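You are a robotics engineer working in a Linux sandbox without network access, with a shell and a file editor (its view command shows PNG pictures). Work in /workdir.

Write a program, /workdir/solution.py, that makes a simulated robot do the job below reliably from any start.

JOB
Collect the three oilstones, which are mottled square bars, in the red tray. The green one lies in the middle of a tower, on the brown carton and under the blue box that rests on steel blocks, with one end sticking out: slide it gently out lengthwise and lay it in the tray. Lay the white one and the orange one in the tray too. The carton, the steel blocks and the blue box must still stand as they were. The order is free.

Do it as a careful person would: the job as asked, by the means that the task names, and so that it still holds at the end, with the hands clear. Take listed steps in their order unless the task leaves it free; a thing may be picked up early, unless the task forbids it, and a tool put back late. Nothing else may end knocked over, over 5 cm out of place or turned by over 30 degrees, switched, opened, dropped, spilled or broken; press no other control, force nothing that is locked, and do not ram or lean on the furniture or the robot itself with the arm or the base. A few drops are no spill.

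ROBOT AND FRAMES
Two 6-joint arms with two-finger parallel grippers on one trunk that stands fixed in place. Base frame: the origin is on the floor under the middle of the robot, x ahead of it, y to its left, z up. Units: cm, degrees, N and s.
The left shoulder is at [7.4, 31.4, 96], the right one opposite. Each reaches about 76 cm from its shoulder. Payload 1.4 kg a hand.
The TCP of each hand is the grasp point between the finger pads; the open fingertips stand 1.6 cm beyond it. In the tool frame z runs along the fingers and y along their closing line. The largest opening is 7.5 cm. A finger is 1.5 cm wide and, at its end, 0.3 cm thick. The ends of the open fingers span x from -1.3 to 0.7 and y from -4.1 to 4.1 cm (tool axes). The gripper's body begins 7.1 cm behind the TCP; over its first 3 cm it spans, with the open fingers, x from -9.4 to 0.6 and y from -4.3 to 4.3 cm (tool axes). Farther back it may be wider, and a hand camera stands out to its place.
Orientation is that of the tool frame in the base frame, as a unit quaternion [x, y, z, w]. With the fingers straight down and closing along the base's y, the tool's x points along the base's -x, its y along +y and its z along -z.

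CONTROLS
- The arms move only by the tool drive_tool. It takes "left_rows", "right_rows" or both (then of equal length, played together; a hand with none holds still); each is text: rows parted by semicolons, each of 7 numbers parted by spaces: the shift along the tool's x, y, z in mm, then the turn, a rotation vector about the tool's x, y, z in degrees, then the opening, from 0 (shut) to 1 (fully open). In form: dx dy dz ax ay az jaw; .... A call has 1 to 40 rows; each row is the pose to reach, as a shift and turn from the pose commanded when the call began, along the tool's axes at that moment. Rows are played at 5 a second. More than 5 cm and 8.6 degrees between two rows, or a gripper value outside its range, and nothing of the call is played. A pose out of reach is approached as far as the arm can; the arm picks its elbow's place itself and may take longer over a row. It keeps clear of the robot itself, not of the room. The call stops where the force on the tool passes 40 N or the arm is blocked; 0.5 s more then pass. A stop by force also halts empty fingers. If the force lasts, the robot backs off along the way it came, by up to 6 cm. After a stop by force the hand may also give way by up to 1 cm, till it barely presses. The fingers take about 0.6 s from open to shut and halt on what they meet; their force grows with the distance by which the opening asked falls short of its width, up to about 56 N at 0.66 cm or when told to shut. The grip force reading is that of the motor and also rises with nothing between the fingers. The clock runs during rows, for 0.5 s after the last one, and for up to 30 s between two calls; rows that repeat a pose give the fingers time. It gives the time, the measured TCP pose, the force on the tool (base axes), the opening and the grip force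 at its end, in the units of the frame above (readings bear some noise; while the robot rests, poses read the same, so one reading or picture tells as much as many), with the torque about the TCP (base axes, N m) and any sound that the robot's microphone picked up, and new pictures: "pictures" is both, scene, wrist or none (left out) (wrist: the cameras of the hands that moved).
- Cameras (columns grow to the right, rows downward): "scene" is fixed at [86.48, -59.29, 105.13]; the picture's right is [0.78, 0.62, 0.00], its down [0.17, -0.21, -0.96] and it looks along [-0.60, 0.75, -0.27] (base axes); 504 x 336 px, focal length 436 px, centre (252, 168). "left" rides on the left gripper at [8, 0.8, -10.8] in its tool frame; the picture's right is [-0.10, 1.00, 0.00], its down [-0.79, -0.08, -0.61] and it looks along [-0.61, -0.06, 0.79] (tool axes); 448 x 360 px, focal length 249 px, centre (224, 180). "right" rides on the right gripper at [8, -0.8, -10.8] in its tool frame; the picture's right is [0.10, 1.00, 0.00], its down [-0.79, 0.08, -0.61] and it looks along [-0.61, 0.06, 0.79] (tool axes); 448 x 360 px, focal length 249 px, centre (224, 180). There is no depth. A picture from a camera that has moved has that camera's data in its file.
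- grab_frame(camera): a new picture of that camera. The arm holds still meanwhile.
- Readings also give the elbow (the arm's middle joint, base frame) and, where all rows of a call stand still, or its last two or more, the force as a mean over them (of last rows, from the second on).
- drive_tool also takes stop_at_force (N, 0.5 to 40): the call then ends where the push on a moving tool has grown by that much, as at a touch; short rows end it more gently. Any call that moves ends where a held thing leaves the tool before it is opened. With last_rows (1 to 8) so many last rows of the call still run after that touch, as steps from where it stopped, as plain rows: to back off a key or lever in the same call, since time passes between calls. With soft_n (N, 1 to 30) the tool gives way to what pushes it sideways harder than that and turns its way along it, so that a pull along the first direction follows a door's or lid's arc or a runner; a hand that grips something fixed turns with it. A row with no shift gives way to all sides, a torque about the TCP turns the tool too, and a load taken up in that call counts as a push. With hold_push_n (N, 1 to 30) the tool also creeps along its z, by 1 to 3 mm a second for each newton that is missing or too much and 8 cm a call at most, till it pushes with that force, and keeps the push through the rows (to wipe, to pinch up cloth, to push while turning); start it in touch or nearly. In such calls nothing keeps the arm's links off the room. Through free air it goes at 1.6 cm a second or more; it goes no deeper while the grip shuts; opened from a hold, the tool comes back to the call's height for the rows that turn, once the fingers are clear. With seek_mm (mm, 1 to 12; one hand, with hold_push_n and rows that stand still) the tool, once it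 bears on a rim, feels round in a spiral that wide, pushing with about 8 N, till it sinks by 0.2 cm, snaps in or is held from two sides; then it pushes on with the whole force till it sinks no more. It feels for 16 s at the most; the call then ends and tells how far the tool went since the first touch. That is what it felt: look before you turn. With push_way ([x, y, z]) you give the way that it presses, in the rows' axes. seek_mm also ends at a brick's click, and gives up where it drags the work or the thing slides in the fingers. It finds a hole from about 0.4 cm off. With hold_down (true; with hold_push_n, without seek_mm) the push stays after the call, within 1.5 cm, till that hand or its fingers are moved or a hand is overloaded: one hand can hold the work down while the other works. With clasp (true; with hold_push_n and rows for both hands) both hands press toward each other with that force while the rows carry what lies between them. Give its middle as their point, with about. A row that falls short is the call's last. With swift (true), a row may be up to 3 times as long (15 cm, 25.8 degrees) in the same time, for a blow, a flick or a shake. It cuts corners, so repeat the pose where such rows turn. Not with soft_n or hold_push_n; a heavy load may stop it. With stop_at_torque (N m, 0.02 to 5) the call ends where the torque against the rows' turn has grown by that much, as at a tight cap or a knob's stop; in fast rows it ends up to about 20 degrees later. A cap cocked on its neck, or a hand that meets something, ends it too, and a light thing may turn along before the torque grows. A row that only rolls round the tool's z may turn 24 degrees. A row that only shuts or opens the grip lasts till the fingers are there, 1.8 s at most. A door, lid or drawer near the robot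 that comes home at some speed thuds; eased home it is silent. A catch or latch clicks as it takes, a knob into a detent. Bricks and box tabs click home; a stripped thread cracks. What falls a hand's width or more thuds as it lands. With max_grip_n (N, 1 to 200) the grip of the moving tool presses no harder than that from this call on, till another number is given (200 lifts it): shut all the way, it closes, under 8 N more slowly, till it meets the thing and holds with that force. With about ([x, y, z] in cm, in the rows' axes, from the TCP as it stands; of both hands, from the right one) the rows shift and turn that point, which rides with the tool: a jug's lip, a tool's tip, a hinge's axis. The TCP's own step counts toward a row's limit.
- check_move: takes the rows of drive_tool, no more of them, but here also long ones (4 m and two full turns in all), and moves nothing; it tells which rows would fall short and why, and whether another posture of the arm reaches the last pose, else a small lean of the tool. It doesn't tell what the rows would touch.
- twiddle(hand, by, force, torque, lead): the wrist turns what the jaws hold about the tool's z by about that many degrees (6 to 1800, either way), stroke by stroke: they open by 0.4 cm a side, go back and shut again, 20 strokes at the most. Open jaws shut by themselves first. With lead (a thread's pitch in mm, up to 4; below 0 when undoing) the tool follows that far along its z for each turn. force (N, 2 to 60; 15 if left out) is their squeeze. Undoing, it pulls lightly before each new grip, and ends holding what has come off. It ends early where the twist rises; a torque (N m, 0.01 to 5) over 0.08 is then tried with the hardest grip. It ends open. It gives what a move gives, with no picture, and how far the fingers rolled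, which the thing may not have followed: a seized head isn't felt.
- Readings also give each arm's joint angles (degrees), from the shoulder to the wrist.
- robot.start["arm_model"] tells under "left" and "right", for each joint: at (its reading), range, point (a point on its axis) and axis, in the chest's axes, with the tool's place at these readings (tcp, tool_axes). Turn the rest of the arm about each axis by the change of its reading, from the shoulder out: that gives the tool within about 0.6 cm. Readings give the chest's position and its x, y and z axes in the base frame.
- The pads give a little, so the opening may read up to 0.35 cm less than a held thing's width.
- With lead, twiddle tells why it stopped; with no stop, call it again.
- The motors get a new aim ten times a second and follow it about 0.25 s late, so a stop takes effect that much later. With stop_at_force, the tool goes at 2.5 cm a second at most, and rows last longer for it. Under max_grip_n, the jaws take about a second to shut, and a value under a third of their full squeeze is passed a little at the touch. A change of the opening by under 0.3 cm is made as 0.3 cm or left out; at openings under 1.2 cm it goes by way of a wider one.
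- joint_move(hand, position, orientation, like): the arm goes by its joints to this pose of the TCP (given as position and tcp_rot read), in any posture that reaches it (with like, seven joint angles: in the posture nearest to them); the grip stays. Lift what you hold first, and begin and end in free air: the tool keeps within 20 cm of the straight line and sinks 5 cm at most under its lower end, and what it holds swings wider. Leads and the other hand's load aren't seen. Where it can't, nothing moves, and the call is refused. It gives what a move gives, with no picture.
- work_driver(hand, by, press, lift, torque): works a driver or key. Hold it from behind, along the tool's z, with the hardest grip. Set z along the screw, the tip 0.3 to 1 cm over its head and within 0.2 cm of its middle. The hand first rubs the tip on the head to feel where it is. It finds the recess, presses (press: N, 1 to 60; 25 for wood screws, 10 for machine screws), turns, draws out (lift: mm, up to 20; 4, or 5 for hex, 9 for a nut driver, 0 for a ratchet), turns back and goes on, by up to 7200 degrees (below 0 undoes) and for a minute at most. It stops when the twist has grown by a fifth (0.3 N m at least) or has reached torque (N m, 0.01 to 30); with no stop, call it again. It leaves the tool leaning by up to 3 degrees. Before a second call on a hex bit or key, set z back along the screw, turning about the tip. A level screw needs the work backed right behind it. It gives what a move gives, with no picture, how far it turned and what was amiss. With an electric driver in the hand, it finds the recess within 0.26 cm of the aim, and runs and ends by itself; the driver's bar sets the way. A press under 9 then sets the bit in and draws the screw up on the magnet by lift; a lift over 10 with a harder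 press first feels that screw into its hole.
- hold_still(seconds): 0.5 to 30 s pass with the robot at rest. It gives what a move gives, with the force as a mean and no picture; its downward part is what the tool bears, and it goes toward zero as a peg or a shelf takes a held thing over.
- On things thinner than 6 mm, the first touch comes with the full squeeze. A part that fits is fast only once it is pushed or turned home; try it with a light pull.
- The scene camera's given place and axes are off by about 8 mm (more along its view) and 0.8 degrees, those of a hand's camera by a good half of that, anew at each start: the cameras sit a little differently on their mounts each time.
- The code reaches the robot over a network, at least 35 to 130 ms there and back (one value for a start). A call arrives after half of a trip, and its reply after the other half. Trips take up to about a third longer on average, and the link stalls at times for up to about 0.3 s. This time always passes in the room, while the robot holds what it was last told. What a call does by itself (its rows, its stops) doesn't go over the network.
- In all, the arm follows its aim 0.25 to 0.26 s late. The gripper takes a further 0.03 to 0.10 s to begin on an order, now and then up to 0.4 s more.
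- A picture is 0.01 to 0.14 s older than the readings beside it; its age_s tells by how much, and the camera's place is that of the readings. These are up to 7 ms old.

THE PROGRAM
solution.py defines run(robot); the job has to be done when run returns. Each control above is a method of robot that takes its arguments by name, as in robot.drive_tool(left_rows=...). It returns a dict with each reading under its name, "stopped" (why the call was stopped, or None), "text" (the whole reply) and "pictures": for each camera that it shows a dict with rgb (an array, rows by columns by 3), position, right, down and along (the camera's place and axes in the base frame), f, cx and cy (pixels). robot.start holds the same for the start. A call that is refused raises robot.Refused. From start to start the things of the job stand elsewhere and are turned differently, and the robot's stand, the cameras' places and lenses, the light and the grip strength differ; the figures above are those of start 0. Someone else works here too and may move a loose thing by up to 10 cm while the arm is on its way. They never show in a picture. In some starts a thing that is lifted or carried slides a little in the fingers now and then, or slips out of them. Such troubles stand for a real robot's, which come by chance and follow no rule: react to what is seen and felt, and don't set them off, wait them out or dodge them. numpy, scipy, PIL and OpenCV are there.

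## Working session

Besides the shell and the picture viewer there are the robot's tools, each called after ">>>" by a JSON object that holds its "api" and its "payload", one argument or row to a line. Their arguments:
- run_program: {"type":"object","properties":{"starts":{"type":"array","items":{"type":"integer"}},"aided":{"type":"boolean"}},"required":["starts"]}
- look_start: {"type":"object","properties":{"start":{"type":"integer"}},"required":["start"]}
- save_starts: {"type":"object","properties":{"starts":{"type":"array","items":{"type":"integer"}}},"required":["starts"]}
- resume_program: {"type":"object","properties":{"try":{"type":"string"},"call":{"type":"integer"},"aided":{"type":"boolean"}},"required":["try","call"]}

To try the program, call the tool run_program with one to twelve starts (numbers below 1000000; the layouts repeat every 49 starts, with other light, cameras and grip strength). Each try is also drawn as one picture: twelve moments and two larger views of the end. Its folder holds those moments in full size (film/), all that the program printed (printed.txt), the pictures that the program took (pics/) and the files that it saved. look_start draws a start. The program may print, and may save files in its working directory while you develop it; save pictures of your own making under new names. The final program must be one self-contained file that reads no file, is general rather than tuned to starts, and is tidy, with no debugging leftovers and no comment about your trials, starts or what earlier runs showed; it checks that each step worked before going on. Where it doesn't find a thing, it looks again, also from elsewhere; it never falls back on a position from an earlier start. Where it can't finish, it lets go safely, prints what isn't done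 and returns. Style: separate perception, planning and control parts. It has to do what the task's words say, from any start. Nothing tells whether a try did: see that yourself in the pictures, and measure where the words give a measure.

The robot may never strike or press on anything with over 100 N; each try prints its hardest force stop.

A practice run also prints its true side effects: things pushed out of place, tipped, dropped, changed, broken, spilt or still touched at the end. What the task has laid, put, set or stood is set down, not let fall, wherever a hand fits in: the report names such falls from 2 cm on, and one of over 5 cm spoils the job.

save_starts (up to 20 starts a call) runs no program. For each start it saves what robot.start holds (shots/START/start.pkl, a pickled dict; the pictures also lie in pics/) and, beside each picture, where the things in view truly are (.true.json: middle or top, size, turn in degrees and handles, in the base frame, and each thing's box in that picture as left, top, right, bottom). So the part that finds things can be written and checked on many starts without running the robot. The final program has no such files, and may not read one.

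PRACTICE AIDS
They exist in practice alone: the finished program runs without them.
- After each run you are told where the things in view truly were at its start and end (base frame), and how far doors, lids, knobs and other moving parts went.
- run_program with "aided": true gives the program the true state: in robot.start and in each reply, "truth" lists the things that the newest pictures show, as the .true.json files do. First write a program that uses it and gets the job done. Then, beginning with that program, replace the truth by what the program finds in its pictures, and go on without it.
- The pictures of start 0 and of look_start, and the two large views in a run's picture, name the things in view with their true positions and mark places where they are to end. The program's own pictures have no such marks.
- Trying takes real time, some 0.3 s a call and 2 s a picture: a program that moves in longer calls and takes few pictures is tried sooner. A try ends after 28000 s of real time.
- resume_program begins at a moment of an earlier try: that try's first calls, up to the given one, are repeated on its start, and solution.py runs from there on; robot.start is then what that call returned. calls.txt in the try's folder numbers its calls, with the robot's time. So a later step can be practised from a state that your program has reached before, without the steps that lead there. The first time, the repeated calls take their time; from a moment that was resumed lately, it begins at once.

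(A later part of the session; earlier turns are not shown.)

```bash
cd /workdir && wc -l src/* && cat mk.sh && cat src/e_job.py
```

```text
  160 src/a_geometry.py
  720 src/b_perception.py
  428 src/c_planning.py
  127 src/d_control.py
  278 src/e_job.py
 1713 total
#!/bin/sh
cd /workdir; if [ "$1" = final ]; then cat src/*.py > solution.py; else cat src/*.py dev/rec.py > solution.py; fi; python3 -c "import solution"


# ==============================================================================
# The job
# ==============================================================================

MAX_STEPS = 50
MAX_SEARCHES = 3
MAX_LAYINGS = 3     # tries at the tray before a stone is set down and taken anew


class Job:
    """Decides on the next step from what is believed, carries it out and checks it."""

    def __init__(self, robot):
        self.robot = robot
        self.world = World(robot.start)
        self.planner = Planner(self.world)
        self.hands = {side: Hand(robot, self.world, side) for side in SIDES}
        self.active = None          # the hand that works over the bench
        self.way_out = None         # the shift that takes it out of close quarters
        self.doubted = set()        # stones that have to be found again
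        self.failures = dict.fromkeys(STONES, 0)
        self.surveyed, self.searches, self.layings = False, 0, 0

    # ---- moving and looking

    def look(self, camera, sought=(), tumbled=False):
        data = self.robot.grab_frame(camera=camera)["pictures"][camera]
        return self.world.observe(self.world.picture(camera, data), sought, tumbled)

    def travel(self, side, goal, opening):
        """Takes an empty hand to a pose, with the fingers no wider on the way than need be."""
        hand = self.hands[side]
        hand.open(min(opening, hand.width()))
        path = self.planner.route(side, goal)
        if path is None:
            self.way_out = self.way_out if self.way_out is not None else 4 * UP
            raise Setback(f"no clear path for the {side} hand")
        hand.follow(path)
        hand.open(opening)

    def park(self, side):
        self.travel(side, self.planner.parked(side), FULL_OPENING)

    def use(self, side):
        """Gives the bench over to one hand."""
        if self.active not in (None, side):
            self.park(self.active)
        self.active = side
        return self.hands[side]

    def view(self, target, sought, side=None, tumbled=False):
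        """Looks at a point from above; gives what was seen."""
        side = side or ("left" if target[1] > (-12 if self.active == "left" else 12) else "right")
        pose = self.planner.viewpoint(side, target)
        if pose is None:
            return []
        self.use(side)
        self.travel(side, pose, FULL_OPENING)
        return self.look(side, sought, tumbled)

    def survey(self):
        """Finds the things, and lets each hand's camera see enough to calibrate its arm."""
        self.look("scene", ["carton", "tray"])
        for side in SIDES:
            self.active = side
            self.park(side)
        tray, tower = (self.world.place_of(name) for name in ("tray", "green"))
        between = (tray + tower) / 2 * (1 - UP) + BENCH_Z * UP
        self.active = None
        for side, target in (("left", between), ("left", tower), ("left", tray),
                             ("right", between), ("right", tray), ("right", tray - 20 * Y)):
            self.view(target, ["carton", "tray", *self.world.missing()], side)
        self.surveyed = True

    def search(self):
        """Looks all over the bench for what is missing."""
        self.searches += 1
        self.look("scene", [name for name in self.world.missing() if name not in STONES])
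        for target in self.planner.random.permutation(grid((45, 65), (-35, -12, 12, 33), (BENCH_Z,))):
            if self.world.missing():
                self.view(target, self.world.missing(), tumbled=True)

    def find_again(self, name):
        """Looks for a stone round where it was, from several sides."""
        target = self.world.place_of(name)
        if not any(name in self.view(target, [name], tumbled=True) for _ in range(3)):
            self.world.forget(name)
        self.doubted.discard(name)

    # ---- taking a stone

    def approach(self, name, pick):
        """Comes up to a stone by stages and looks at each, since it may be moved meanwhile."""
        hand, planned = self.use(pick.side), self.world.pose(name)
        must_see = not self.world.in_tower(name) and self.failures[name] % 2 == 0
        for distance in APPROACH:
            goal = nudge(self.world.pose(name) @ pick.offset @ pick.grasp, distance * pick.back)
            if distance == APPROACH[0]:
                self.travel(pick.side, goal, pick.opening)
            else:
                self.way_out = (APPROACH[0] - distance) * pick.back
                hand.glide(goal)
            if hand.settle(goal, 0.15 + 0.04 * distance) > 0.8 + 0.1 * distance:
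                self.fail(name, "is out of reach")
            if name not in self.look(pick.side, [name]) and must_see and distance:
                self.doubted.add(name)
                self.fail(name, "is not to be seen")
            if max(np.divide(span(gap(planned, self.world.pose(name))), (1.8, 8))) > 1:
                raise Setback(f"the {name} stone is not where it was")
        hand.settle(self.world.pose(name) @ pick.offset @ pick.grasp)

    def take(self, name):
        pick = self.planner.pick(name, unrest=max(self.failures[name] - 1, 0))
        if pick is None:
            self.failures[name] += 2
            self.view(self.world.place_of(name), [name])
            self.fail(name, "offers no grasp")
        if self.world.in_tower(name):
            self.view(self.world.place_of(name), [], pick.side)
        self.approach(name, pick)
        hand, taken = self.hands[pick.side], self.world.pose(name) @ pick.offset
        hand.shut()
        if not hand.holding():
            if not self.world.in_tower(name) or self.failures[name] > 3:
                self.world.loosen(name)
                self.doubted.add(name)
            self.fail(name, "was missed")
        self.world.grip(name, pick.side, taken)
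        self.way_out, self.layings = None, 0
        if not self.world.in_tower(name):
            hand.shift(LIFT * UP)

    def slide_out(self, name):
        """Draws the held stone out of the tower along its length, in short and checked steps."""
        side = self.world.things[name].holder
        hand = self.hands[side]
        self.look(side)
        for pose in self.planner.slide(name):
            goal = pose @ invert(self.world.load(side))
            hand.glide(goal, 0.4)
            if hand.settle(goal, 0.3, 2) > 1.2 or not hand.holding():
                self.fail(name, "does not follow the hand")

    # ---- laying it down

    def bring(self, name):
        """Carries the held stone over a place for it; gives that place."""
        side = self.world.things[name].holder
        self.look(side)
        for place in self.planner.places(name, self.layings // 2, regrasp=self.layings > MAX_LAYINGS):
            path = self.planner.route(side, self.planner.tool_over(name, place, LIFT))
            if path is not None:
                self.hands[side].follow(path)
                return place
        self.way_out = 2 * UP
        self.fail(name, "has no place in reach")

    def lay(self, name):
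        side = self.world.things[name].holder
        hand = self.hands[side]
        self.layings += 1
        place = self.bring(name)
        over = self.planner.tool_over(name, place, LIFT)
        hand.settle(over, 0.5, 2)
        if "tray" not in self.look(side) and place.in_tray:
            self.look("scene", ["tray"])
        if self.layings < 5 and not self.planner.still_good(name, place, over):
            raise Setback(f"the place for the {name} stone has changed")
        hand.settle(self.planner.tool_over(name, place, LIFT), 0.3, 2)
        self.way_out, goal = LIFT * UP, self.planner.tool_over(name, place, 0.15)
        hand.glide(goal, 0.6)
        if hand.settle(goal, 0.3, 3) > min(0.8 + 0.2 * self.layings, 2) or not hand.holding():
            self.fail(name, "did not get to its place")
        self.let_go(name)
        if name not in self.look(side, [name]) and not place.in_tray:
            self.doubted.add(name)

    def let_go(self, name):
        """Hands the stone's weight over to what is below it, opens and rises."""
        hand = self.hands[self.world.things[name].holder]
        roll = abs(self.world.tool(hand.side)[2, 1])
        hand.relax()
        self.world.release(name)
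        self.way_out = LIFT * UP
        hand.open(RELEASE_OPENING + 2 * roll)
        hand.shift(LIFT * UP, 0.7)
        self.way_out = None

    # ---- the whole

    def fail(self, name, trouble):
        self.failures[name] += 1
        raise Setback(f"the {name} stone {trouble}")

    def take_stock(self):
        """After a setback: notes a lost stone and backs away from close quarters."""
        way_out, self.way_out = self.way_out, None
        if self.active is None:
            return
        hand, held = self.hands[self.active], self.world.held()
        if held and not hand.holding():
            way_out = 5 * self.planner.way_off(held)
            self.world.release(held)
            if not self.world.in_tower(held):
                self.doubted.add(held)
        if hand.jaw == 0 and not hand.holding():
            hand.open(4.4)
        if way_out is not None:
            hand.shift(way_out)

    def confirm(self):
        """Checks from above that all stones lie in the tray."""
        target, seen = self.world.place_of("tray"), set()
        for _ in range(3):
            if not seen >= {"tray", *STONES}:
                seen |= set(self.view(target, ["tray", *STONES]))
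        self.doubted |= set(STONES) - seen
        return not self.undone()

    def undone(self):
        return [name for name in STONES if name in self.doubted or not self.world.in_tray(name)]

    def step(self):
        """Does what comes next; gives whether there is nothing more to do."""
        held, missing = self.world.held(), self.world.missing()
        waiting = [name for name in self.undone() if name not in missing]
        if not self.surveyed:
            self.survey()
        elif held and not self.hands[self.active].holding():
            raise Setback(f"the {held} stone slipped out")
        elif held:
            (self.slide_out if self.world.in_tower(held) else self.lay)(held)
        elif self.doubted:
            self.find_again(min(self.doubted))
        elif missing and self.searches < MAX_SEARCHES:
            self.search()
        elif "tray" in missing or "carton" in missing:
            return True
        elif waiting:
            self.take(min(waiting, key=lambda name: self.failures[name] // 3))
        else:
            return bool(missing) or self.confirm()
        return False

    def finish(self):
        """Sets down what is still held and takes the hand away."""
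        held = self.world.held()
        if held and self.hands[self.active].holding():
            self.hands[self.active].shift(-self.planner.free_fall(held) * UP, 0.6)
            self.let_go(held)
        if self.active:
            self.park(self.active)
        return True

    def repeat(self, action, times):
        """Goes on with an action till it tells that it is through."""
        for _ in range(times):
            try:
                if action():
                    return
            except Setback as setback:
                print(setback)
                with suppress(Setback):
                    self.take_stock()

    def work(self):
        self.repeat(self.step, MAX_STEPS)
        self.repeat(self.finish, 4)
        if self.undone():
            print("Not done: these stones are not in the tray:", ", ".join(self.undone()))
        else:
            print("Done: the three stones lie in the tray.")


def run(robot):
    Job(robot).work()
```

```bash
cd /workdir && cat src/a_geometry.py && cat src/d_control.py
```

```text
"""Collects three oilstones in a tray; the green one is slid out of its tower.

Perception fits box models to the edges in the pictures and calibrates the arms
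on the way. Planning picks grasps, places and paths that are in reach and clear.
Control moves the hands and checks each step. Lengths are in cm and angles in
degrees; a pose is a 4 x 4 matrix, in the base frame unless said otherwise.
"""
import itertools
from collections import namedtuple
from contextlib import contextmanager, suppress
from functools import lru_cache

import cv2
import numpy as np
from scipy.spatial.transform import Rotation

# ==============================================================================
# Geometry
# ==============================================================================

X, Y, UP = np.eye(3)
SIDES = ("left", "right")
CORNERS = np.array(list(itertools.product((-1.0, 1.0), repeat=3)))


def unit(vector):
    return vector / (np.linalg.norm(vector, axis=-1, keepdims=True) + 1e-12)


def grid(*axes):
    """Every combination of the given values, one in each row."""
    return np.stack(np.meshgrid(*axes, indexing="ij"), -1).reshape(-1, len(axes)).astype(float)


def make_pose(shift=(0, 0, 0), turn=(0, 0, 0)):
    """The pose (or poses) with a shift and a rotation vector."""
    shift, turn = np.broadcast_arrays(np.asarray(shift, float), np.radians(turn))
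    angle = np.linalg.norm(turn, axis=-1)[..., None, None]
    cross = np.cross(np.eye(3), unit(turn)[..., None, :])
    pose = np.zeros(shift.shape[:-1] + (4, 4))
    pose[..., :3, :3] = np.eye(3) + np.sin(angle) * cross + (1 - np.cos(angle)) * cross @ cross
    pose[..., :3, 3] = shift
    pose[..., 3, 3] = 1
    return pose


def spin(axis, angle):
    return make_pose(turn=np.multiply.outer(angle, axis))


def axes_pose(position, *axes):
    pose = make_pose(position)
    pose[:3, :3] = Rotation.from_matrix(np.column_stack(axes)).as_matrix()
    return pose


def origin(pose):
    return pose[..., :3, 3]


def heading(pose):
    return np.degrees(np.arctan2(pose[..., 1, 0], pose[..., 0, 0]))


def invert(pose):
    return np.linalg.inv(pose)


def carry(pose, points):
    """Points given in a frame (or in many), seen from outside."""
    return points @ np.swapaxes(pose[..., :3, :3], -1, -2) + origin(pose)[..., None, :]


def nudge(pose, shift=(0, 0, 0), turn=(0, 0, 0)):
    """The pose shifted, and turned about its own origin, in the outer axes."""
    moved = make_pose(shift, turn) @ pose
    moved[..., :3, 3] = origin(pose) + shift
    return moved


def gap(start, end):
    """The shift and turn that nudge one pose into another, as six numbers."""
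    turn = Rotation.from_matrix(end[..., :3, :3] @ np.swapaxes(start[..., :3, :3], -1, -2))
    return np.concatenate([origin(end) - origin(start), turn.as_rotvec(degrees=True)], -1)


def span(change):
    """How far and by what angle such six numbers move a pose."""
    return np.linalg.norm(change[..., :3], axis=-1), np.linalg.norm(change[..., 3:], axis=-1)


def box_distance(local, half):
    """Signed distance from a box of points that are given in its frame."""
    over = np.abs(local) - half
    return np.linalg.norm(np.maximum(over, 0), axis=-1) + np.minimum(over.max(-1), 0)


def box_hides(eye, points, half):
    """Whether a box lies between the eye and the points, all in its frame."""
    rays = points - eye
    rays = np.where(np.abs(rays) < 1e-9, 1e-9, rays)
    first, second = (-half - eye) / rays, (half - eye) / rays
    enter, leave = np.minimum(first, second).max(-1), np.maximum(first, second).min(-1)
    return (enter < leave) & (enter < 1) & (leave > 0)


class Arm:
    """Kinematics of one arm in closed form, for one pose or many."""

    SHOULDER, UPPER, FORE, LINK, HAND, TCP_OFFSET = 2.0, 26.4, 25.22, 7.4, 16.63, 4.4
    FORE_BEND = 13.76

    def __init__(self, side, start):
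        model = start["arm_model"][side]
        self.limits = np.array(model["range"], float)[[0, 1, 3, 4, 5, 6]]
        self.base = np.array(start["chest position"]) + np.array(model["point"][0]) * [1, 1, 0]
        self.sense = model["axis"][0][2]

    def chain(self, joints):
        """The tool's pose, the elbow's place and the pose of the wrist link."""
        first, shoulder, elbow, pitch, swing, roll = np.moveaxis(joints, -1, 0)
        upper = (make_pose(self.base) @ spin(UP, self.sense * first)
                 @ make_pose(self.SHOULDER * X) @ spin(Y, shoulder - 90))
        fore = upper @ make_pose(self.UPPER * X) @ spin(Y, elbow - self.FORE_BEND)
        link = fore @ make_pose(self.FORE * X) @ spin(Y, pitch + self.FORE_BEND)
        tool = (link @ make_pose(self.LINK * X) @ spin(UP, self.sense * (90 - swing))
                @ spin(X, self.sense * roll) @ make_pose([self.HAND, 0, -self.TCP_OFFSET], 90 * Y))
        return tool, origin(fore), link

    def forward(self, joints):
        return self.chain(joints)[0]

    def inverse(self, tool):
        """The joint angles for a pose, with the elbow never quite straight, and the reach left over."""
        across, along = tool[..., :3, 0], tool[..., :3, 2]
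        wrist = origin(tool) - self.HAND * along - self.TCP_OFFSET * across - self.base
        bearing = np.arctan2(wrist[..., 1], wrist[..., 0])
        cos, sin = np.cos(bearing), np.sin(bearing)
        pitch = np.arctan2(-along[..., 2], along[..., 0] * cos + along[..., 1] * sin)
        swing = np.arcsin(np.clip(along[..., 1] * cos - along[..., 0] * sin, -1, 1))
        out = np.hypot(wrist[..., 0], wrist[..., 1]) - self.SHOULDER - self.LINK * np.cos(pitch)
        rise = wrist[..., 2] + self.LINK * np.sin(pitch)
        span = np.clip(np.hypot(out, rise), 2, self.UPPER + self.FORE - 0.1)
        excess = self.UPPER ** 2 - self.FORE ** 2
        upper = np.arctan2(rise, out) + np.arccos((span ** 2 + excess) / (2 * self.UPPER * span))
        fore = np.arctan2(rise, out) - np.arccos((span ** 2 - excess) / (2 * self.FORE * span))
        level = np.stack([-np.sin(pitch) * cos, -np.sin(pitch) * sin, -np.cos(pitch)], -1)
        roll = np.arctan2((across * np.cross(along, level)).sum(-1), (across * level).sum(-1))
        joints = np.degrees(np.stack([self.sense * bearing, -upper, upper - fore, pitch + fore,
                                      -self.sense * swing, self.sense * roll], -1))
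        joints += [0, 90, self.FORE_BEND, -self.FORE_BEND, 90, 0]
        return joints, self.UPPER + self.FORE - np.hypot(out, rise)

    def slack(self, tool, errors):
        """How far a pose lies inside the reach and the joint ranges (cm; 4 degrees count as 1)."""
        joints, reach = self.inverse(tool)
        low, high = self.limits.T + errors
        return np.minimum(reach, np.minimum(joints - low, high - joints).min(-1) / 4)




# ==============================================================================
# Control
# ==============================================================================

JOINT_FRICTION = np.array([0.18, 0.72, 0.42, 0.33, 0.36, 0.3])   # usual lag behind the aim
JOINT_STIFFNESS = np.radians([8000, 8000, 8000, 1000, 1000, 1000])   # N cm a degree
STONE_WEIGHT = 1.7
ROWS_PER_CALL = 40
HELD_WIDTH = (1.9, 3.0)


class Setback(Exception):
    """A step did not work; the job takes stock and goes on from what is then the case."""


class Hand:
    """Drives one hand to true poses, making up for the friction and the give of its joints."""

    def __init__(self, robot, world, side):
        self.robot, self.world, self.side = robot, world, side
        self.arm = world.arms[side]
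        self.aim = read_pose(robot.start, side)
        self.jaw = min(world.opening[side] / FULL_OPENING, 1)
        self.lags = np.outer((-1, 1), JOINT_FRICTION)
        self.allowance = np.zeros(6)    # the part of the aim that bears the load

    def _play(self, poses):
        for first in range(0, len(poses), ROWS_PER_CALL):
            part = poses[first:first + ROWS_PER_CALL]
            changes = gap(np.eye(4), invert(self.aim) @ part) * [10, 10, 10, 1, 1, 1]
            rows = "; ".join(" ".join(f"{value:.3f}" for value in (*change, self.jaw))
                             for change in changes)
            try:
                reply = self.robot.drive_tool(**{self.side + "_rows": rows})
            except self.robot.Refused as refusal:
                raise Setback(f"a move of the {self.side} hand was refused: {refusal}") from None
            self.world.read(reply)
            self.aim = part[-1]
            if reply["stopped"]:
                self.aim, self.allowance = read_pose(reply, self.side), np.zeros(6)
                raise Setback(f"the {self.side} hand was stopped: {reply['stopped']}")
            if "out of reach" in reply["text"]:
                self._aim_afresh(reply)
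                raise Setback(f"the {self.side} hand fell short")

    def _aim_afresh(self, reply):
        """Makes the present pose the commanded one, which is unknown after a row that fell short."""
        self.aim, self.allowance = read_pose(reply, self.side), np.zeros(6)
        with suppress(self.robot.Refused):
            self.world.read(self.robot.joint_move(
                hand=self.side, position=list(reply[self.side + "_position"]),
                orientation=list(reply[self.side + "_tcp_rot"]),
                like=list(reply[self.side + "_joint angles"])))

    def _lag(self):
        return self.arm.inverse(self.aim)[0] - self.allowance - self.world.joints[self.side]

    def _sag(self, joints):
        """How far the weight of a held stone pulls each joint back, in each posture."""
        load = self.world.load(self.side)
        if load is None:
            return np.zeros_like(joints)
        nudged = joints[:, None] + np.vstack([np.zeros(6), np.eye(6)])
        heights = origin(self.arm.forward(nudged) @ load)[..., 2]
        return STONE_WEIGHT * np.degrees(heights[:, 1:] - heights[:, :1]) / JOINT_STIFFNESS

    def follow(self, path):
        """Runs along a path, leading each joint by the lag that it last showed in that direction."""
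        now, lag = self.world.joints[self.side], self._lag()
        joints = self.world.readings_for(self.side, path)
        travel = joints - np.vstack([now, now, now, joints])[:len(path)]
        way = np.sign(travel) * (np.abs(travel) > 0.05)
        lead = self.lags.mean(0) + 0.4 * way * (self.lags[1] - self.lags[0])
        small = np.where(way == 0, lag, way * np.maximum(way * lead, way * lag))
        lead = np.where(np.abs(joints - now) < 2, small, lead)
        lead, sag = np.clip(lead, -3 * JOINT_FRICTION, 3 * JOINT_FRICTION), self._sag(joints)
        low, high = self.arm.limits.T
        poses = [self.aim, *self.arm.forward(np.clip(joints + lead + sag, low + 0.3, high - 0.3))]
        self.allowance = sag[-1]
        self._play(np.vstack([straight(a, b, 4.5, 8) for a, b in zip(poses, poses[1:])]))
        shown = np.clip(self._lag(), -2 * JOINT_FRICTION, 2 * JOINT_FRICTION)
        self.lags += 0.5 * (shown - self.lags) * (np.outer((-1, 1), travel[-1]) > 1.2)

    def settle(self, goal, tolerance=0.15, tries=4):
        """Corrects the hand's pose till it is at the goal; gives the distance that is left."""
        for _ in range(tries):
            distance, angle = span(gap(self.world.tool(self.side), goal))
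            if distance < tolerance and angle < 5 * tolerance:
                break
            self.follow(goal[None])
        return span(gap(self.world.tool(self.side), goal))[0]

    def glide(self, goal, step=1.0):
        self.follow(straight(self.world.tool(self.side), goal, step))

    def shift(self, vector, step=1.0):
        """Moves the hand without turning it, as far as that is in reach."""
        goals = nudge(self.world.tool(self.side), np.outer((1, 0.75, 0.5, 0.25, 0), vector))
        slack = self.arm.slack(goals, self.world.joint_errors(self.side))
        goal = goals[np.minimum(slack, 0.1).argmax()]
        self.glide(goal, step)
        self.settle(goal, 0.7, 2)

    def relax(self):
        """Neither presses nor bears any more, so that a held stone comes to rest by its weight."""
        lead = np.clip(self._lag(), -JOINT_FRICTION, JOINT_FRICTION)
        self.allowance = np.zeros(6)
        self._play(straight(self.aim, self.arm.forward(self.world.joints[self.side] + lead), 1))

    def width(self):
        return self.jaw * FULL_OPENING

    def open(self, width):
        if abs(width - self.width()) > 0.15:
            self.jaw = width / FULL_OPENING
            self._play(np.array([self.aim] * 2))

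    def shut(self):
        """Closes the fingers by stages, so that they meet a stone softly."""
        for width in (4.4, 3.4, 2.7, 0):
            if width < self.width():
                self.open(width)

    def holding(self):
        return self.jaw == 0 and HELD_WIDTH[0] < self.world.opening[self.side] < HELD_WIDTH[1]
```

```bash
cd /workdir && sed -n 1,370p src/b_perception.py
```

```text
# ==============================================================================
# Perception
# ==============================================================================

BENCH_Z = 71.0
WORKSPACE = np.array([[27.0, -52.0], [88.0, 56.0]])
SEARCH_RADIUS = 13.0
TRACE_LIMIT = 44.0      # nearer to the robot than this, the bench is of no use for a regrasp
EDGE_CONTRAST = 0.22    # of the logarithm of the colour, across the bench's edge
CAPTURE = 36            # pixels by which an edge may lie off its expected place
SURE = 0.76             # the share of matching edges that leaves no doubt
GRAZING = (5, 25)       # angles of view between which a stone's place gets clear
SLID, MOVED, TUMBLED = 0.06, 0.12, 0.24    # how unlikely it is that a thing did so
TRAY_WALL, TRAY_FLOOR = 0.8, 0.5
SIZES = {"stone": (12, 2.5, 2.5), "tray": (20, 16, 2.4), "carton": (16, 14, 10),
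         "box": (16, 11, 6), "steel": (6, 5, 4)}
STONE_LENGTH, STONE_WIDTH = SIZES["stone"][:2]
STONES = ("white", "orange", "green")
FULL_OPENING = 7.5

# How the tower is built: name, kind, place above the carton's foot, and turn. Its x axis
# runs along the green stone, from the free end inward. Each part is then fitted by itself.
TOWER = (("carton", "carton", (0, 0, 5), 5), ("box", "box", (2, 4.5, 17), 0),
         ("near steel", "steel", (2, 4.5, 12), 0), ("far steel", "steel", (2, -4.5, 12), 0),
         ("green", "stone", (-4.1, -0.5, 11.25), 0))
TOWER_HEADING, TOWER_HEIGHT = 90.0, 20.0

# Outline of a finger as its camera sees it, in tool axes; y counts from the pad outward.
FINGER_OUTLINE = np.array([[-4.43, 0.11, -2.7], [-0.77, -0.06, 1.55], [0.51, -0.02, 1.74],
                           [0.63, 0.18, 1.46], [0.63, 0.65, -1.13], [0.65, 2.13, -4.72]])
MOUNTS = {side: axes_pose([8, 0.8 * sign, -10.8], [-0.0975 * sign, 0.9952, 0],
                          [-0.787, -0.077 * sign, -0.612], [-0.6092, -0.0597 * sign, 0.7908])
          for side, sign in zip(SIDES, (1, -1))}

# Spreads (three shifts and three turns, or six joints) of what is not known exactly.
JOINT_SPREAD = (0.7, 1.0, 1.4, 2.2, 2.2, 2.2)
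MOUNT_SPREAD = (0.5, 0.35, 0.6, 0.6, 0.6, 0.6)
WOBBLE_SPREAD = np.array([0.15, 0.15, 0.15, 0.35, 0.35, 0.35])
SCENE_SPREAD = (0.8, 0.8, 0.8, 0.7, 0.7, 0.7)
MOVED_SPREAD = np.array([6.0, 6.0, 0.0, 0.0, 0.0, 35.0])
GUESS_SPREAD = np.array([0.8, 0.8, 0.0, 0.0, 0.0, 3.0])
TILT_SPREAD = np.array([0.0, 0.0, 0.7, 6.0, 6.0, 0.0])
LAID_SPREAD = (0.4, 0.4, 0.12, 0.3, 0.3, 3.0)
GRIPPED_SPREAD = (0.3, 0.03, 0.3, 0.3, 1.5, 0.3)
SLIDE_SPREAD = np.array([0.4, 0.0, 0.4, 0.0, 4.0, 0.0])


def soft_step(value):
    return 0.5 + 0.5 * np.tanh(value)


def blur(image, width):
    return cv2.GaussianBlur(image, (0, 0), width)


def sample(image, pixels, outside=0.0):
    flat = pixels.reshape(-1, pixels.shape[-2], 2).astype(np.float32)
    values = [cv2.remap(image, flat[k:k + 30000], None, cv2.INTER_LINEAR, borderValue=outside)
              for k in range(0, len(flat), 30000)]
    return np.concatenate(values).reshape(pixels.shape[:-1] + image.shape[2:])


class Picture:
    """One picture with its lens, and maps of how much each pixel looks like each kind of thing."""

    def __init__(self, camera, data):
        self.camera = camera
        self.focal = data["f"]
        self.centre = np.array([data["cx"], data["cy"]]) - 0.5
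        self.colour = np.log(blur(data["rgb"].astype(np.float32), 0.7) + 8)
        self.light = np.log(data["rgb"].mean(2, dtype=np.float32) + 80)
        self.red = self.colour[..., 0] - self.colour[..., 1]
        self.yellow = self.colour[..., 1] - self.colour[..., 2]
        self.maps = {
            "tray": soft_step((self.red - 0.7 * np.maximum(self.yellow, 0) - 0.16) / 0.12),
            "box": soft_step((-self.red - self.yellow - 0.25) / 0.15),
            "carton": soft_step((np.minimum(self.red, self.yellow - 0.06) - 0.16) / 0.08)}
        self.deep_red = soft_step((self.red - np.maximum(self.yellow, 0) - 0.35) / 0.1)
        self.clear = np.zeros_like(self.light)
        self.clear[2:-2, 2:-2] = 1

    def project(self, local):
        """Pixels of points that are given in the camera's frame."""
        depth = local[..., 2:]
        return np.where(depth > 1, local[..., :2] / np.maximum(depth, 1) * self.focal + self.centre, -99)

    def cover(self, mask, local, margin):
        """Strikes the convex shape of some points out of a mask."""
        local = np.c_[local[:, :2], np.maximum(local[:, 2], 1.01)]
        hull = cv2.convexHull(np.round(self.project(local)).astype(np.int32))
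        cv2.fillConvexPoly(mask, hull, 0)
        cv2.polylines(mask, [hull], True, 0, 2 * margin + 1)

    def bench_depth(self, camera):
        """For each pixel, how far away a stone on the bench would be."""
        rows, columns = np.indices(self.light.shape)
        rays = np.dstack([(np.dstack([columns, rows]) - self.centre) / self.focal, np.ones_like(rows)])
        return (origin(camera)[2] - BENCH_Z - 1.5) / np.maximum(-rays @ camera[2, :3], 0.01)

    def mottle(self, depth, pale):
        """How much each pixel looks like a stone at this depth: blotchy and, if so asked, pale."""
        scales = 3 * 1.5 ** np.arange(6)
        wanted = np.clip(self.focal / np.maximum(depth, 1), scales[0], scales[-1])
        paleness = 2.2 * (self.light - 5.4) - 4.5 * (self.yellow - self.red) - 3.5 * self.maps["tray"]
        level = np.zeros_like(self.light)
        for scale in scales:
            share = np.maximum(0, 1 - np.abs(np.log(wanted / scale)) / np.log(1.5))
            if np.any(share):
                down, right = np.gradient(blur(self.light, 0.25 * scale) * scale)
                a, b, c = (blur(part, 0.4 * scale) for part in (right * right, right * down, down * down))
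                weakest = np.maximum((a + c) / 2 - np.hypot((a - c) / 2, b), 1e-6)
                level += share * (1.2 * np.log(weakest / 0.065 ** 2) + pale * blur(paleness, 0.35 * scale))
        return soft_step(level)


class Thing:
    """A box in the room. Its pose is in the tool's frame while a hand holds it."""

    def __init__(self, name, kind):
        self.name, self.kind = name, kind
        self.half = np.array(SIZES[kind]) / 2
        self.anchor = np.eye(4)
        self.holder = None
        self.known = False

    def solids(self):
        """The boxes that the thing is made of: middles and half sizes, in its frame."""
        if self.kind != "tray":
            return [(np.zeros(3), self.half)]
        return [(sign * axis * (self.half - TRAY_WALL / 2), self.half * (1 - axis) + axis * TRAY_WALL / 2)
                for axis in (X, Y) for sign in (-1, 1)]

    def edge_points(self, eye, focal):
        """Points on the edges that face the eye: places, directions, edge numbers, on the outline."""
        step = np.clip(box_distance(eye, self.half) * 5 / focal, 0.2, 1.5)
        facing = np.where(np.abs(eye) > self.half, np.sign(eye), 0)
        rows = []
        for number, (axis, a, b) in enumerate(itertools.product(range(3), (-1, 1), (-1, 1))):
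            i, j = (axis + 1) % 3, (axis + 2) % 3
            faces = int(facing[i] == a) + int(facing[j] == b)
            if faces == 1 or (faces == 2 and self.kind not in ("tray", "steel")):
                reach = self.half[axis] - 0.3
                row = np.zeros((max(2, int(2 * reach / step)), 8))
                row[:, axis] = np.linspace(-reach, reach, len(row))
                row[:, [i, j, 3 + axis, 6, 7]] = a * self.half[i], b * self.half[j], 1, number, faces
                rows.append(row)
        rows = np.vstack(rows) if rows else np.zeros((0, 8))
        return rows[:, :3], rows[:, 3:6], rows[:, 6].astype(int), rows[:, 7] == 1

    def probes(self):
        """Points that must look like the thing, and points round it that must not."""
        def ring(margin, heights, count):
            x, y = self.half[:2] + margin
            long = grid(np.linspace(-x, x, count), (-y, y), heights)
            short = grid((-x, x), np.linspace(-y, y, max(3, round(count * y / x)))[1:-1], heights)
            return np.vstack([long, short])

        top = self.half[2]
        if self.kind == "stone":
            return ring(-0.6, (0.5 - top, top - 0.5), 8), ring(0.9, (-top, top + 0.3), 7)
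        return ring(-0.5, (0.6 - top, top - 0.4), 7), ring(1.3, (-top, top + 0.5), 7)


class Fit:
    """What aligning some things with one picture gave: a new belief and how well it is borne out."""

    def __init__(self, prior, cov, weight, pull, match, seen):
        self.cov = posterior(cov, weight)
        change = self.cov @ pull
        self.state = prior + change
        self.surprise = change @ (pull - weight @ change)
        self.match, self.seen = match, seen
        self.contrast = self.penalty = self.outline = self.steep = 0.0


class World:
    """A Kalman filter over the places of the things and the errors of arms and cameras."""

    def __init__(self, start):
        self.arms = {side: Arm(side, start) for side in SIDES}
        self.scene_pose = camera_pose(start["pictures"]["scene"])
        self.told_mounts = {side: invert(read_pose(start, side)) @ camera_pose(start["pictures"][side])
                            for side in SIDES}
        self.footholds, self.bench_traced = [], np.inf
        self.random = np.random.default_rng(0)
        self.things = {name: Thing(name, kind) for name, kind, *_ in
                       TOWER + (("tray", "tray"), ("white", "stone"), ("orange", "stone"))}
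        self.tower = [name for name, *_ in TOWER]
        spreads = {"scene": SCENE_SPREAD, **{name: np.zeros(6) for name in self.things}}
        for side in SIDES:
            spreads.update({(side, "joints"): JOINT_SPREAD, (side, "mount"): MOUNT_SPREAD,
                            (side, "wobble"): WOBBLE_SPREAD})
        self.slots = {key: slice(6 * k, 6 * k + 6) for k, key in enumerate(spreads)}
        self.state = np.zeros(6 * len(spreads))
        self.cov = np.diag(np.concatenate(list(spreads.values())) ** 2)
        self.joints, self.opening = {}, {}
        self.mount_known = dict.fromkeys(SIDES, False)
        self.read(start)
        self._build_tower()
        for name, thing in self.things.items():
            if name not in self.tower:
                thing.anchor = make_pose([*WORKSPACE.mean(0), BENCH_Z + thing.half[2]])
            for other in self.things:
                self.cov[self.slots[name].start + 2, self.slots[other].start + 2] += 0.3 ** 2

    def _build_tower(self):
        foot = make_pose([*WORKSPACE.mean(0), BENCH_Z], TOWER_HEADING * UP)
        turning = np.zeros(len(self.state))
        for name, _, place, turn in TOWER:
            anchor = self.things[name].anchor = foot @ make_pose(place, turn * UP)
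            slot = self.slots[name]
            turning[slot] = 4 * np.r_[np.cross(np.radians(UP), origin(anchor) - origin(foot)), UP]
            self.cov[slot, slot] = np.diag(np.array([0.15, 0.15, 0.03, 0, 0, 0.5]) ** 2)
        self.cov += np.outer(turning, turning)

    # ---- what is believed

    def _locate(self, side, pose):
        """Takes in a hand's reading; its small posture-bound error fades as it moves."""
        joints = self.arms[side].inverse(pose)[0]
        slot, keep = self.slots[side, "wobble"], np.exp(-np.abs(joints - self.joints.get(side, joints)).max() / 40)
        self.state[slot] *= keep
        self.cov[slot] *= keep
        self.cov[:, slot] *= keep
        self.cov[slot, slot] += np.diag(WOBBLE_SPREAD ** 2) * (1 - keep ** 2)
        self.joints[side] = joints

    def read(self, reply):
        for side in SIDES:
            self._locate(side, read_pose(reply, side))
            self.opening[side] = reply[side + "_grip_width"]

    def picture(self, camera, data):
        if camera in SIDES:
            self._locate(camera, camera_pose(data) @ invert(self.told_mounts[camera]))
        return Picture(camera, data)

    def _part(self, key, state):
        return (self.state if state is None else state)[..., self.slots[key]]

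    def tool(self, side, state=None):
        """Where a hand truly is."""
        pose = self.arms[side].forward(self.joints[side] + self._part((side, "joints"), state))
        return nudge(pose, *np.split(self._part((side, "wobble"), state), 2, -1))

    def joint_errors(self, side):
        return self._part((side, "joints"), None)

    def readings_for(self, side, poses):
        """The joint readings at which a hand is truly at these poses."""
        shift, turn = np.split(self._part((side, "wobble"), None), 2)
        return self.arms[side].inverse(nudge(poses, -shift, -turn))[0] - self.joint_errors(side)

    def camera(self, name, state=None):
        if name == "scene":
            return nudge(self.scene_pose, *np.split(self._part(name, state), 2, -1))
        mount = nudge(MOUNTS[name], *np.split(self._part((name, "mount"), state), 2, -1))
        return self.tool(name, state) @ mount

    def pose(self, name, state=None):
        thing, (shift, turn) = self.things[name], np.split(self._part(name, state), 2, -1)
        if thing.holder:
            return self.tool(thing.holder, state) @ make_pose(shift, turn) @ thing.anchor
        return nudge(nudge(thing.anchor, turn=turn * UP), shift, turn * (1 - UP))

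    def put(self, name, pose, spread, holder=None):
        """Starts afresh with a thing, at a pose in the room or fixed to a hand."""
        thing, slot = self.things[name], self.slots[name]
        thing.anchor = invert(self.tool(holder)) @ pose if holder else pose
        thing.holder, thing.known = holder, True
        self.state[slot] = self.cov[slot] = self.cov[:, slot] = 0
        self.cov[slot, slot] = np.diag(np.square(spread))
        if name in self.tower:
            self.tower.remove(name)

    def place_of(self, name):
        return origin(self.pose(name))

    def missing(self):
        return [name for name, thing in self.things.items() if not thing.known]

    def held(self):
        return next((name for name, thing in self.things.items() if thing.holder), None)

    def grip(self, name, side, pose):
        """Notes that a hand has closed on a stone, which then lies square between the pads."""
        local = invert(self.tool(side)) @ pose
        across = np.sign(local[1, 1]) * Y
        along = unit(local[:3, 0] * (1 - Y))
        local = axes_pose(origin(local) * (1 - Y), along, across, np.cross(along, across))
        self.put(name, self.tool(side) @ local, GRIPPED_SPREAD, side)

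    def release(self, name):
        """Notes that a stone has left the hand and come to lie flat on what is below it."""
        pose = self.pose(name)
        floor = self.bench_height()
        for below, rise in (("tray", TRAY_FLOOR), ("carton", SIZES["carton"][2])):
            if (np.abs(origin(invert(self.pose(below)) @ pose)) < self.things[below].half)[:2].all():
                floor += rise
        self.put(name, make_pose([*origin(pose)[:2], floor + STONE_WIDTH / 2], heading(pose) * UP), LAID_SPREAD)

    def loosen(self, name):
        """Notes that a stone may have been pushed."""
        self.put(name, self.pose(name), LAID_SPREAD)

    def forget(self, name):
        self.put(name, make_pose([*WORKSPACE.mean(0), self.bench_height() + STONE_WIDTH / 2]), LAID_SPREAD)
        self.things[name].known = False

    def in_tower(self, name):
        """Whether some of a stone is still under the box, or all but."""
        ends = carry(invert(self.pose("box")) @ self.pose(name), np.outer((-1, 1), X) * STONE_LENGTH / 2)
        return bool((box_distance(ends + 5.75 * UP, self.things["box"].half * (1 - UP) + 2 * UP) < 0.7).any())

    @contextmanager
    def without(self, name):
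        """For a while, leaves a thing out of account."""
        thing = self.things[name]
        known, thing.known = thing.known, False
        yield
        thing.known = known

    def load(self, side):
        """The pose of what a hand holds, in its tool frame, or None."""
        for name, thing in self.things.items():
            if thing.holder == side:
                return invert(self.tool(side)) @ self.pose(name)
        return None

    def bench_height(self):
        return origin(self.pose("tray"))[2] - self.things["tray"].half[2]

    def in_tray(self, name):
        """Whether a stone is believed to lie flat on the tray's floor."""
        thing, tray = self.things[name], self.things["tray"]
        corners = carry(invert(self.pose("tray")) @ self.pose(name), CORNERS * thing.half)
        inside = (np.abs(corners[:, :2]) < tray.half[:2] - TRAY_WALL + 0.5).all()
        low = corners[:, 2].max() < TRAY_FLOOR - tray.half[2] + STONE_WIDTH + 1.0
        return thing.known and not thing.holder and inside and low

    def bench_area(self):
        """Corners of a rectangle that is surely bench: between the things, and as far as it was traced."""
        low, high = np.min(self.footholds, 0), np.max(self.footholds, 0)
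        return np.minimum(low, [self.bench_traced + 3, np.inf]), high

    def on_bench(self, points):
        low, high = self.bench_area()
        return ((points[..., :2] >= low) & (points[..., :2] <= high)).all(-1)

    # ---- fitting models to a picture

    def _frame(self, picture, name, state):
        """The pose of a thing, or of the camera's own fingers, in the camera's frame."""
        pose = self.tool(picture.camera, state) if name == "fingers" else self.pose(name, state)
        return invert(self.camera(picture.camera, state)) @ pose

    def _frame_slopes(self, picture, name, state):
        """How that frame shifts and turns with each number of the state."""
        moved = self._frame(picture, name, state + 1e-3 * np.eye(len(state)))
        slopes = gap(self._frame(picture, name, state), moved).T / 1e-3
        return np.vstack([slopes[:3], np.radians(slopes[3:])])

    def _model_points(self, picture, name, state):
        """The edge points of a thing that the camera can see, and the share that they make up."""
        frame = self._frame(picture, name, state)
        if name == "fingers":
            points, ways, edges, outward = finger_points(self.opening[picture.camera])
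            return (points, ways, edges, np.ones(len(points), bool), outward), 1.0
        points, ways, edges, outline = self.things[name].edge_points(origin(invert(frame)), picture.focal)
        if not len(points):
```

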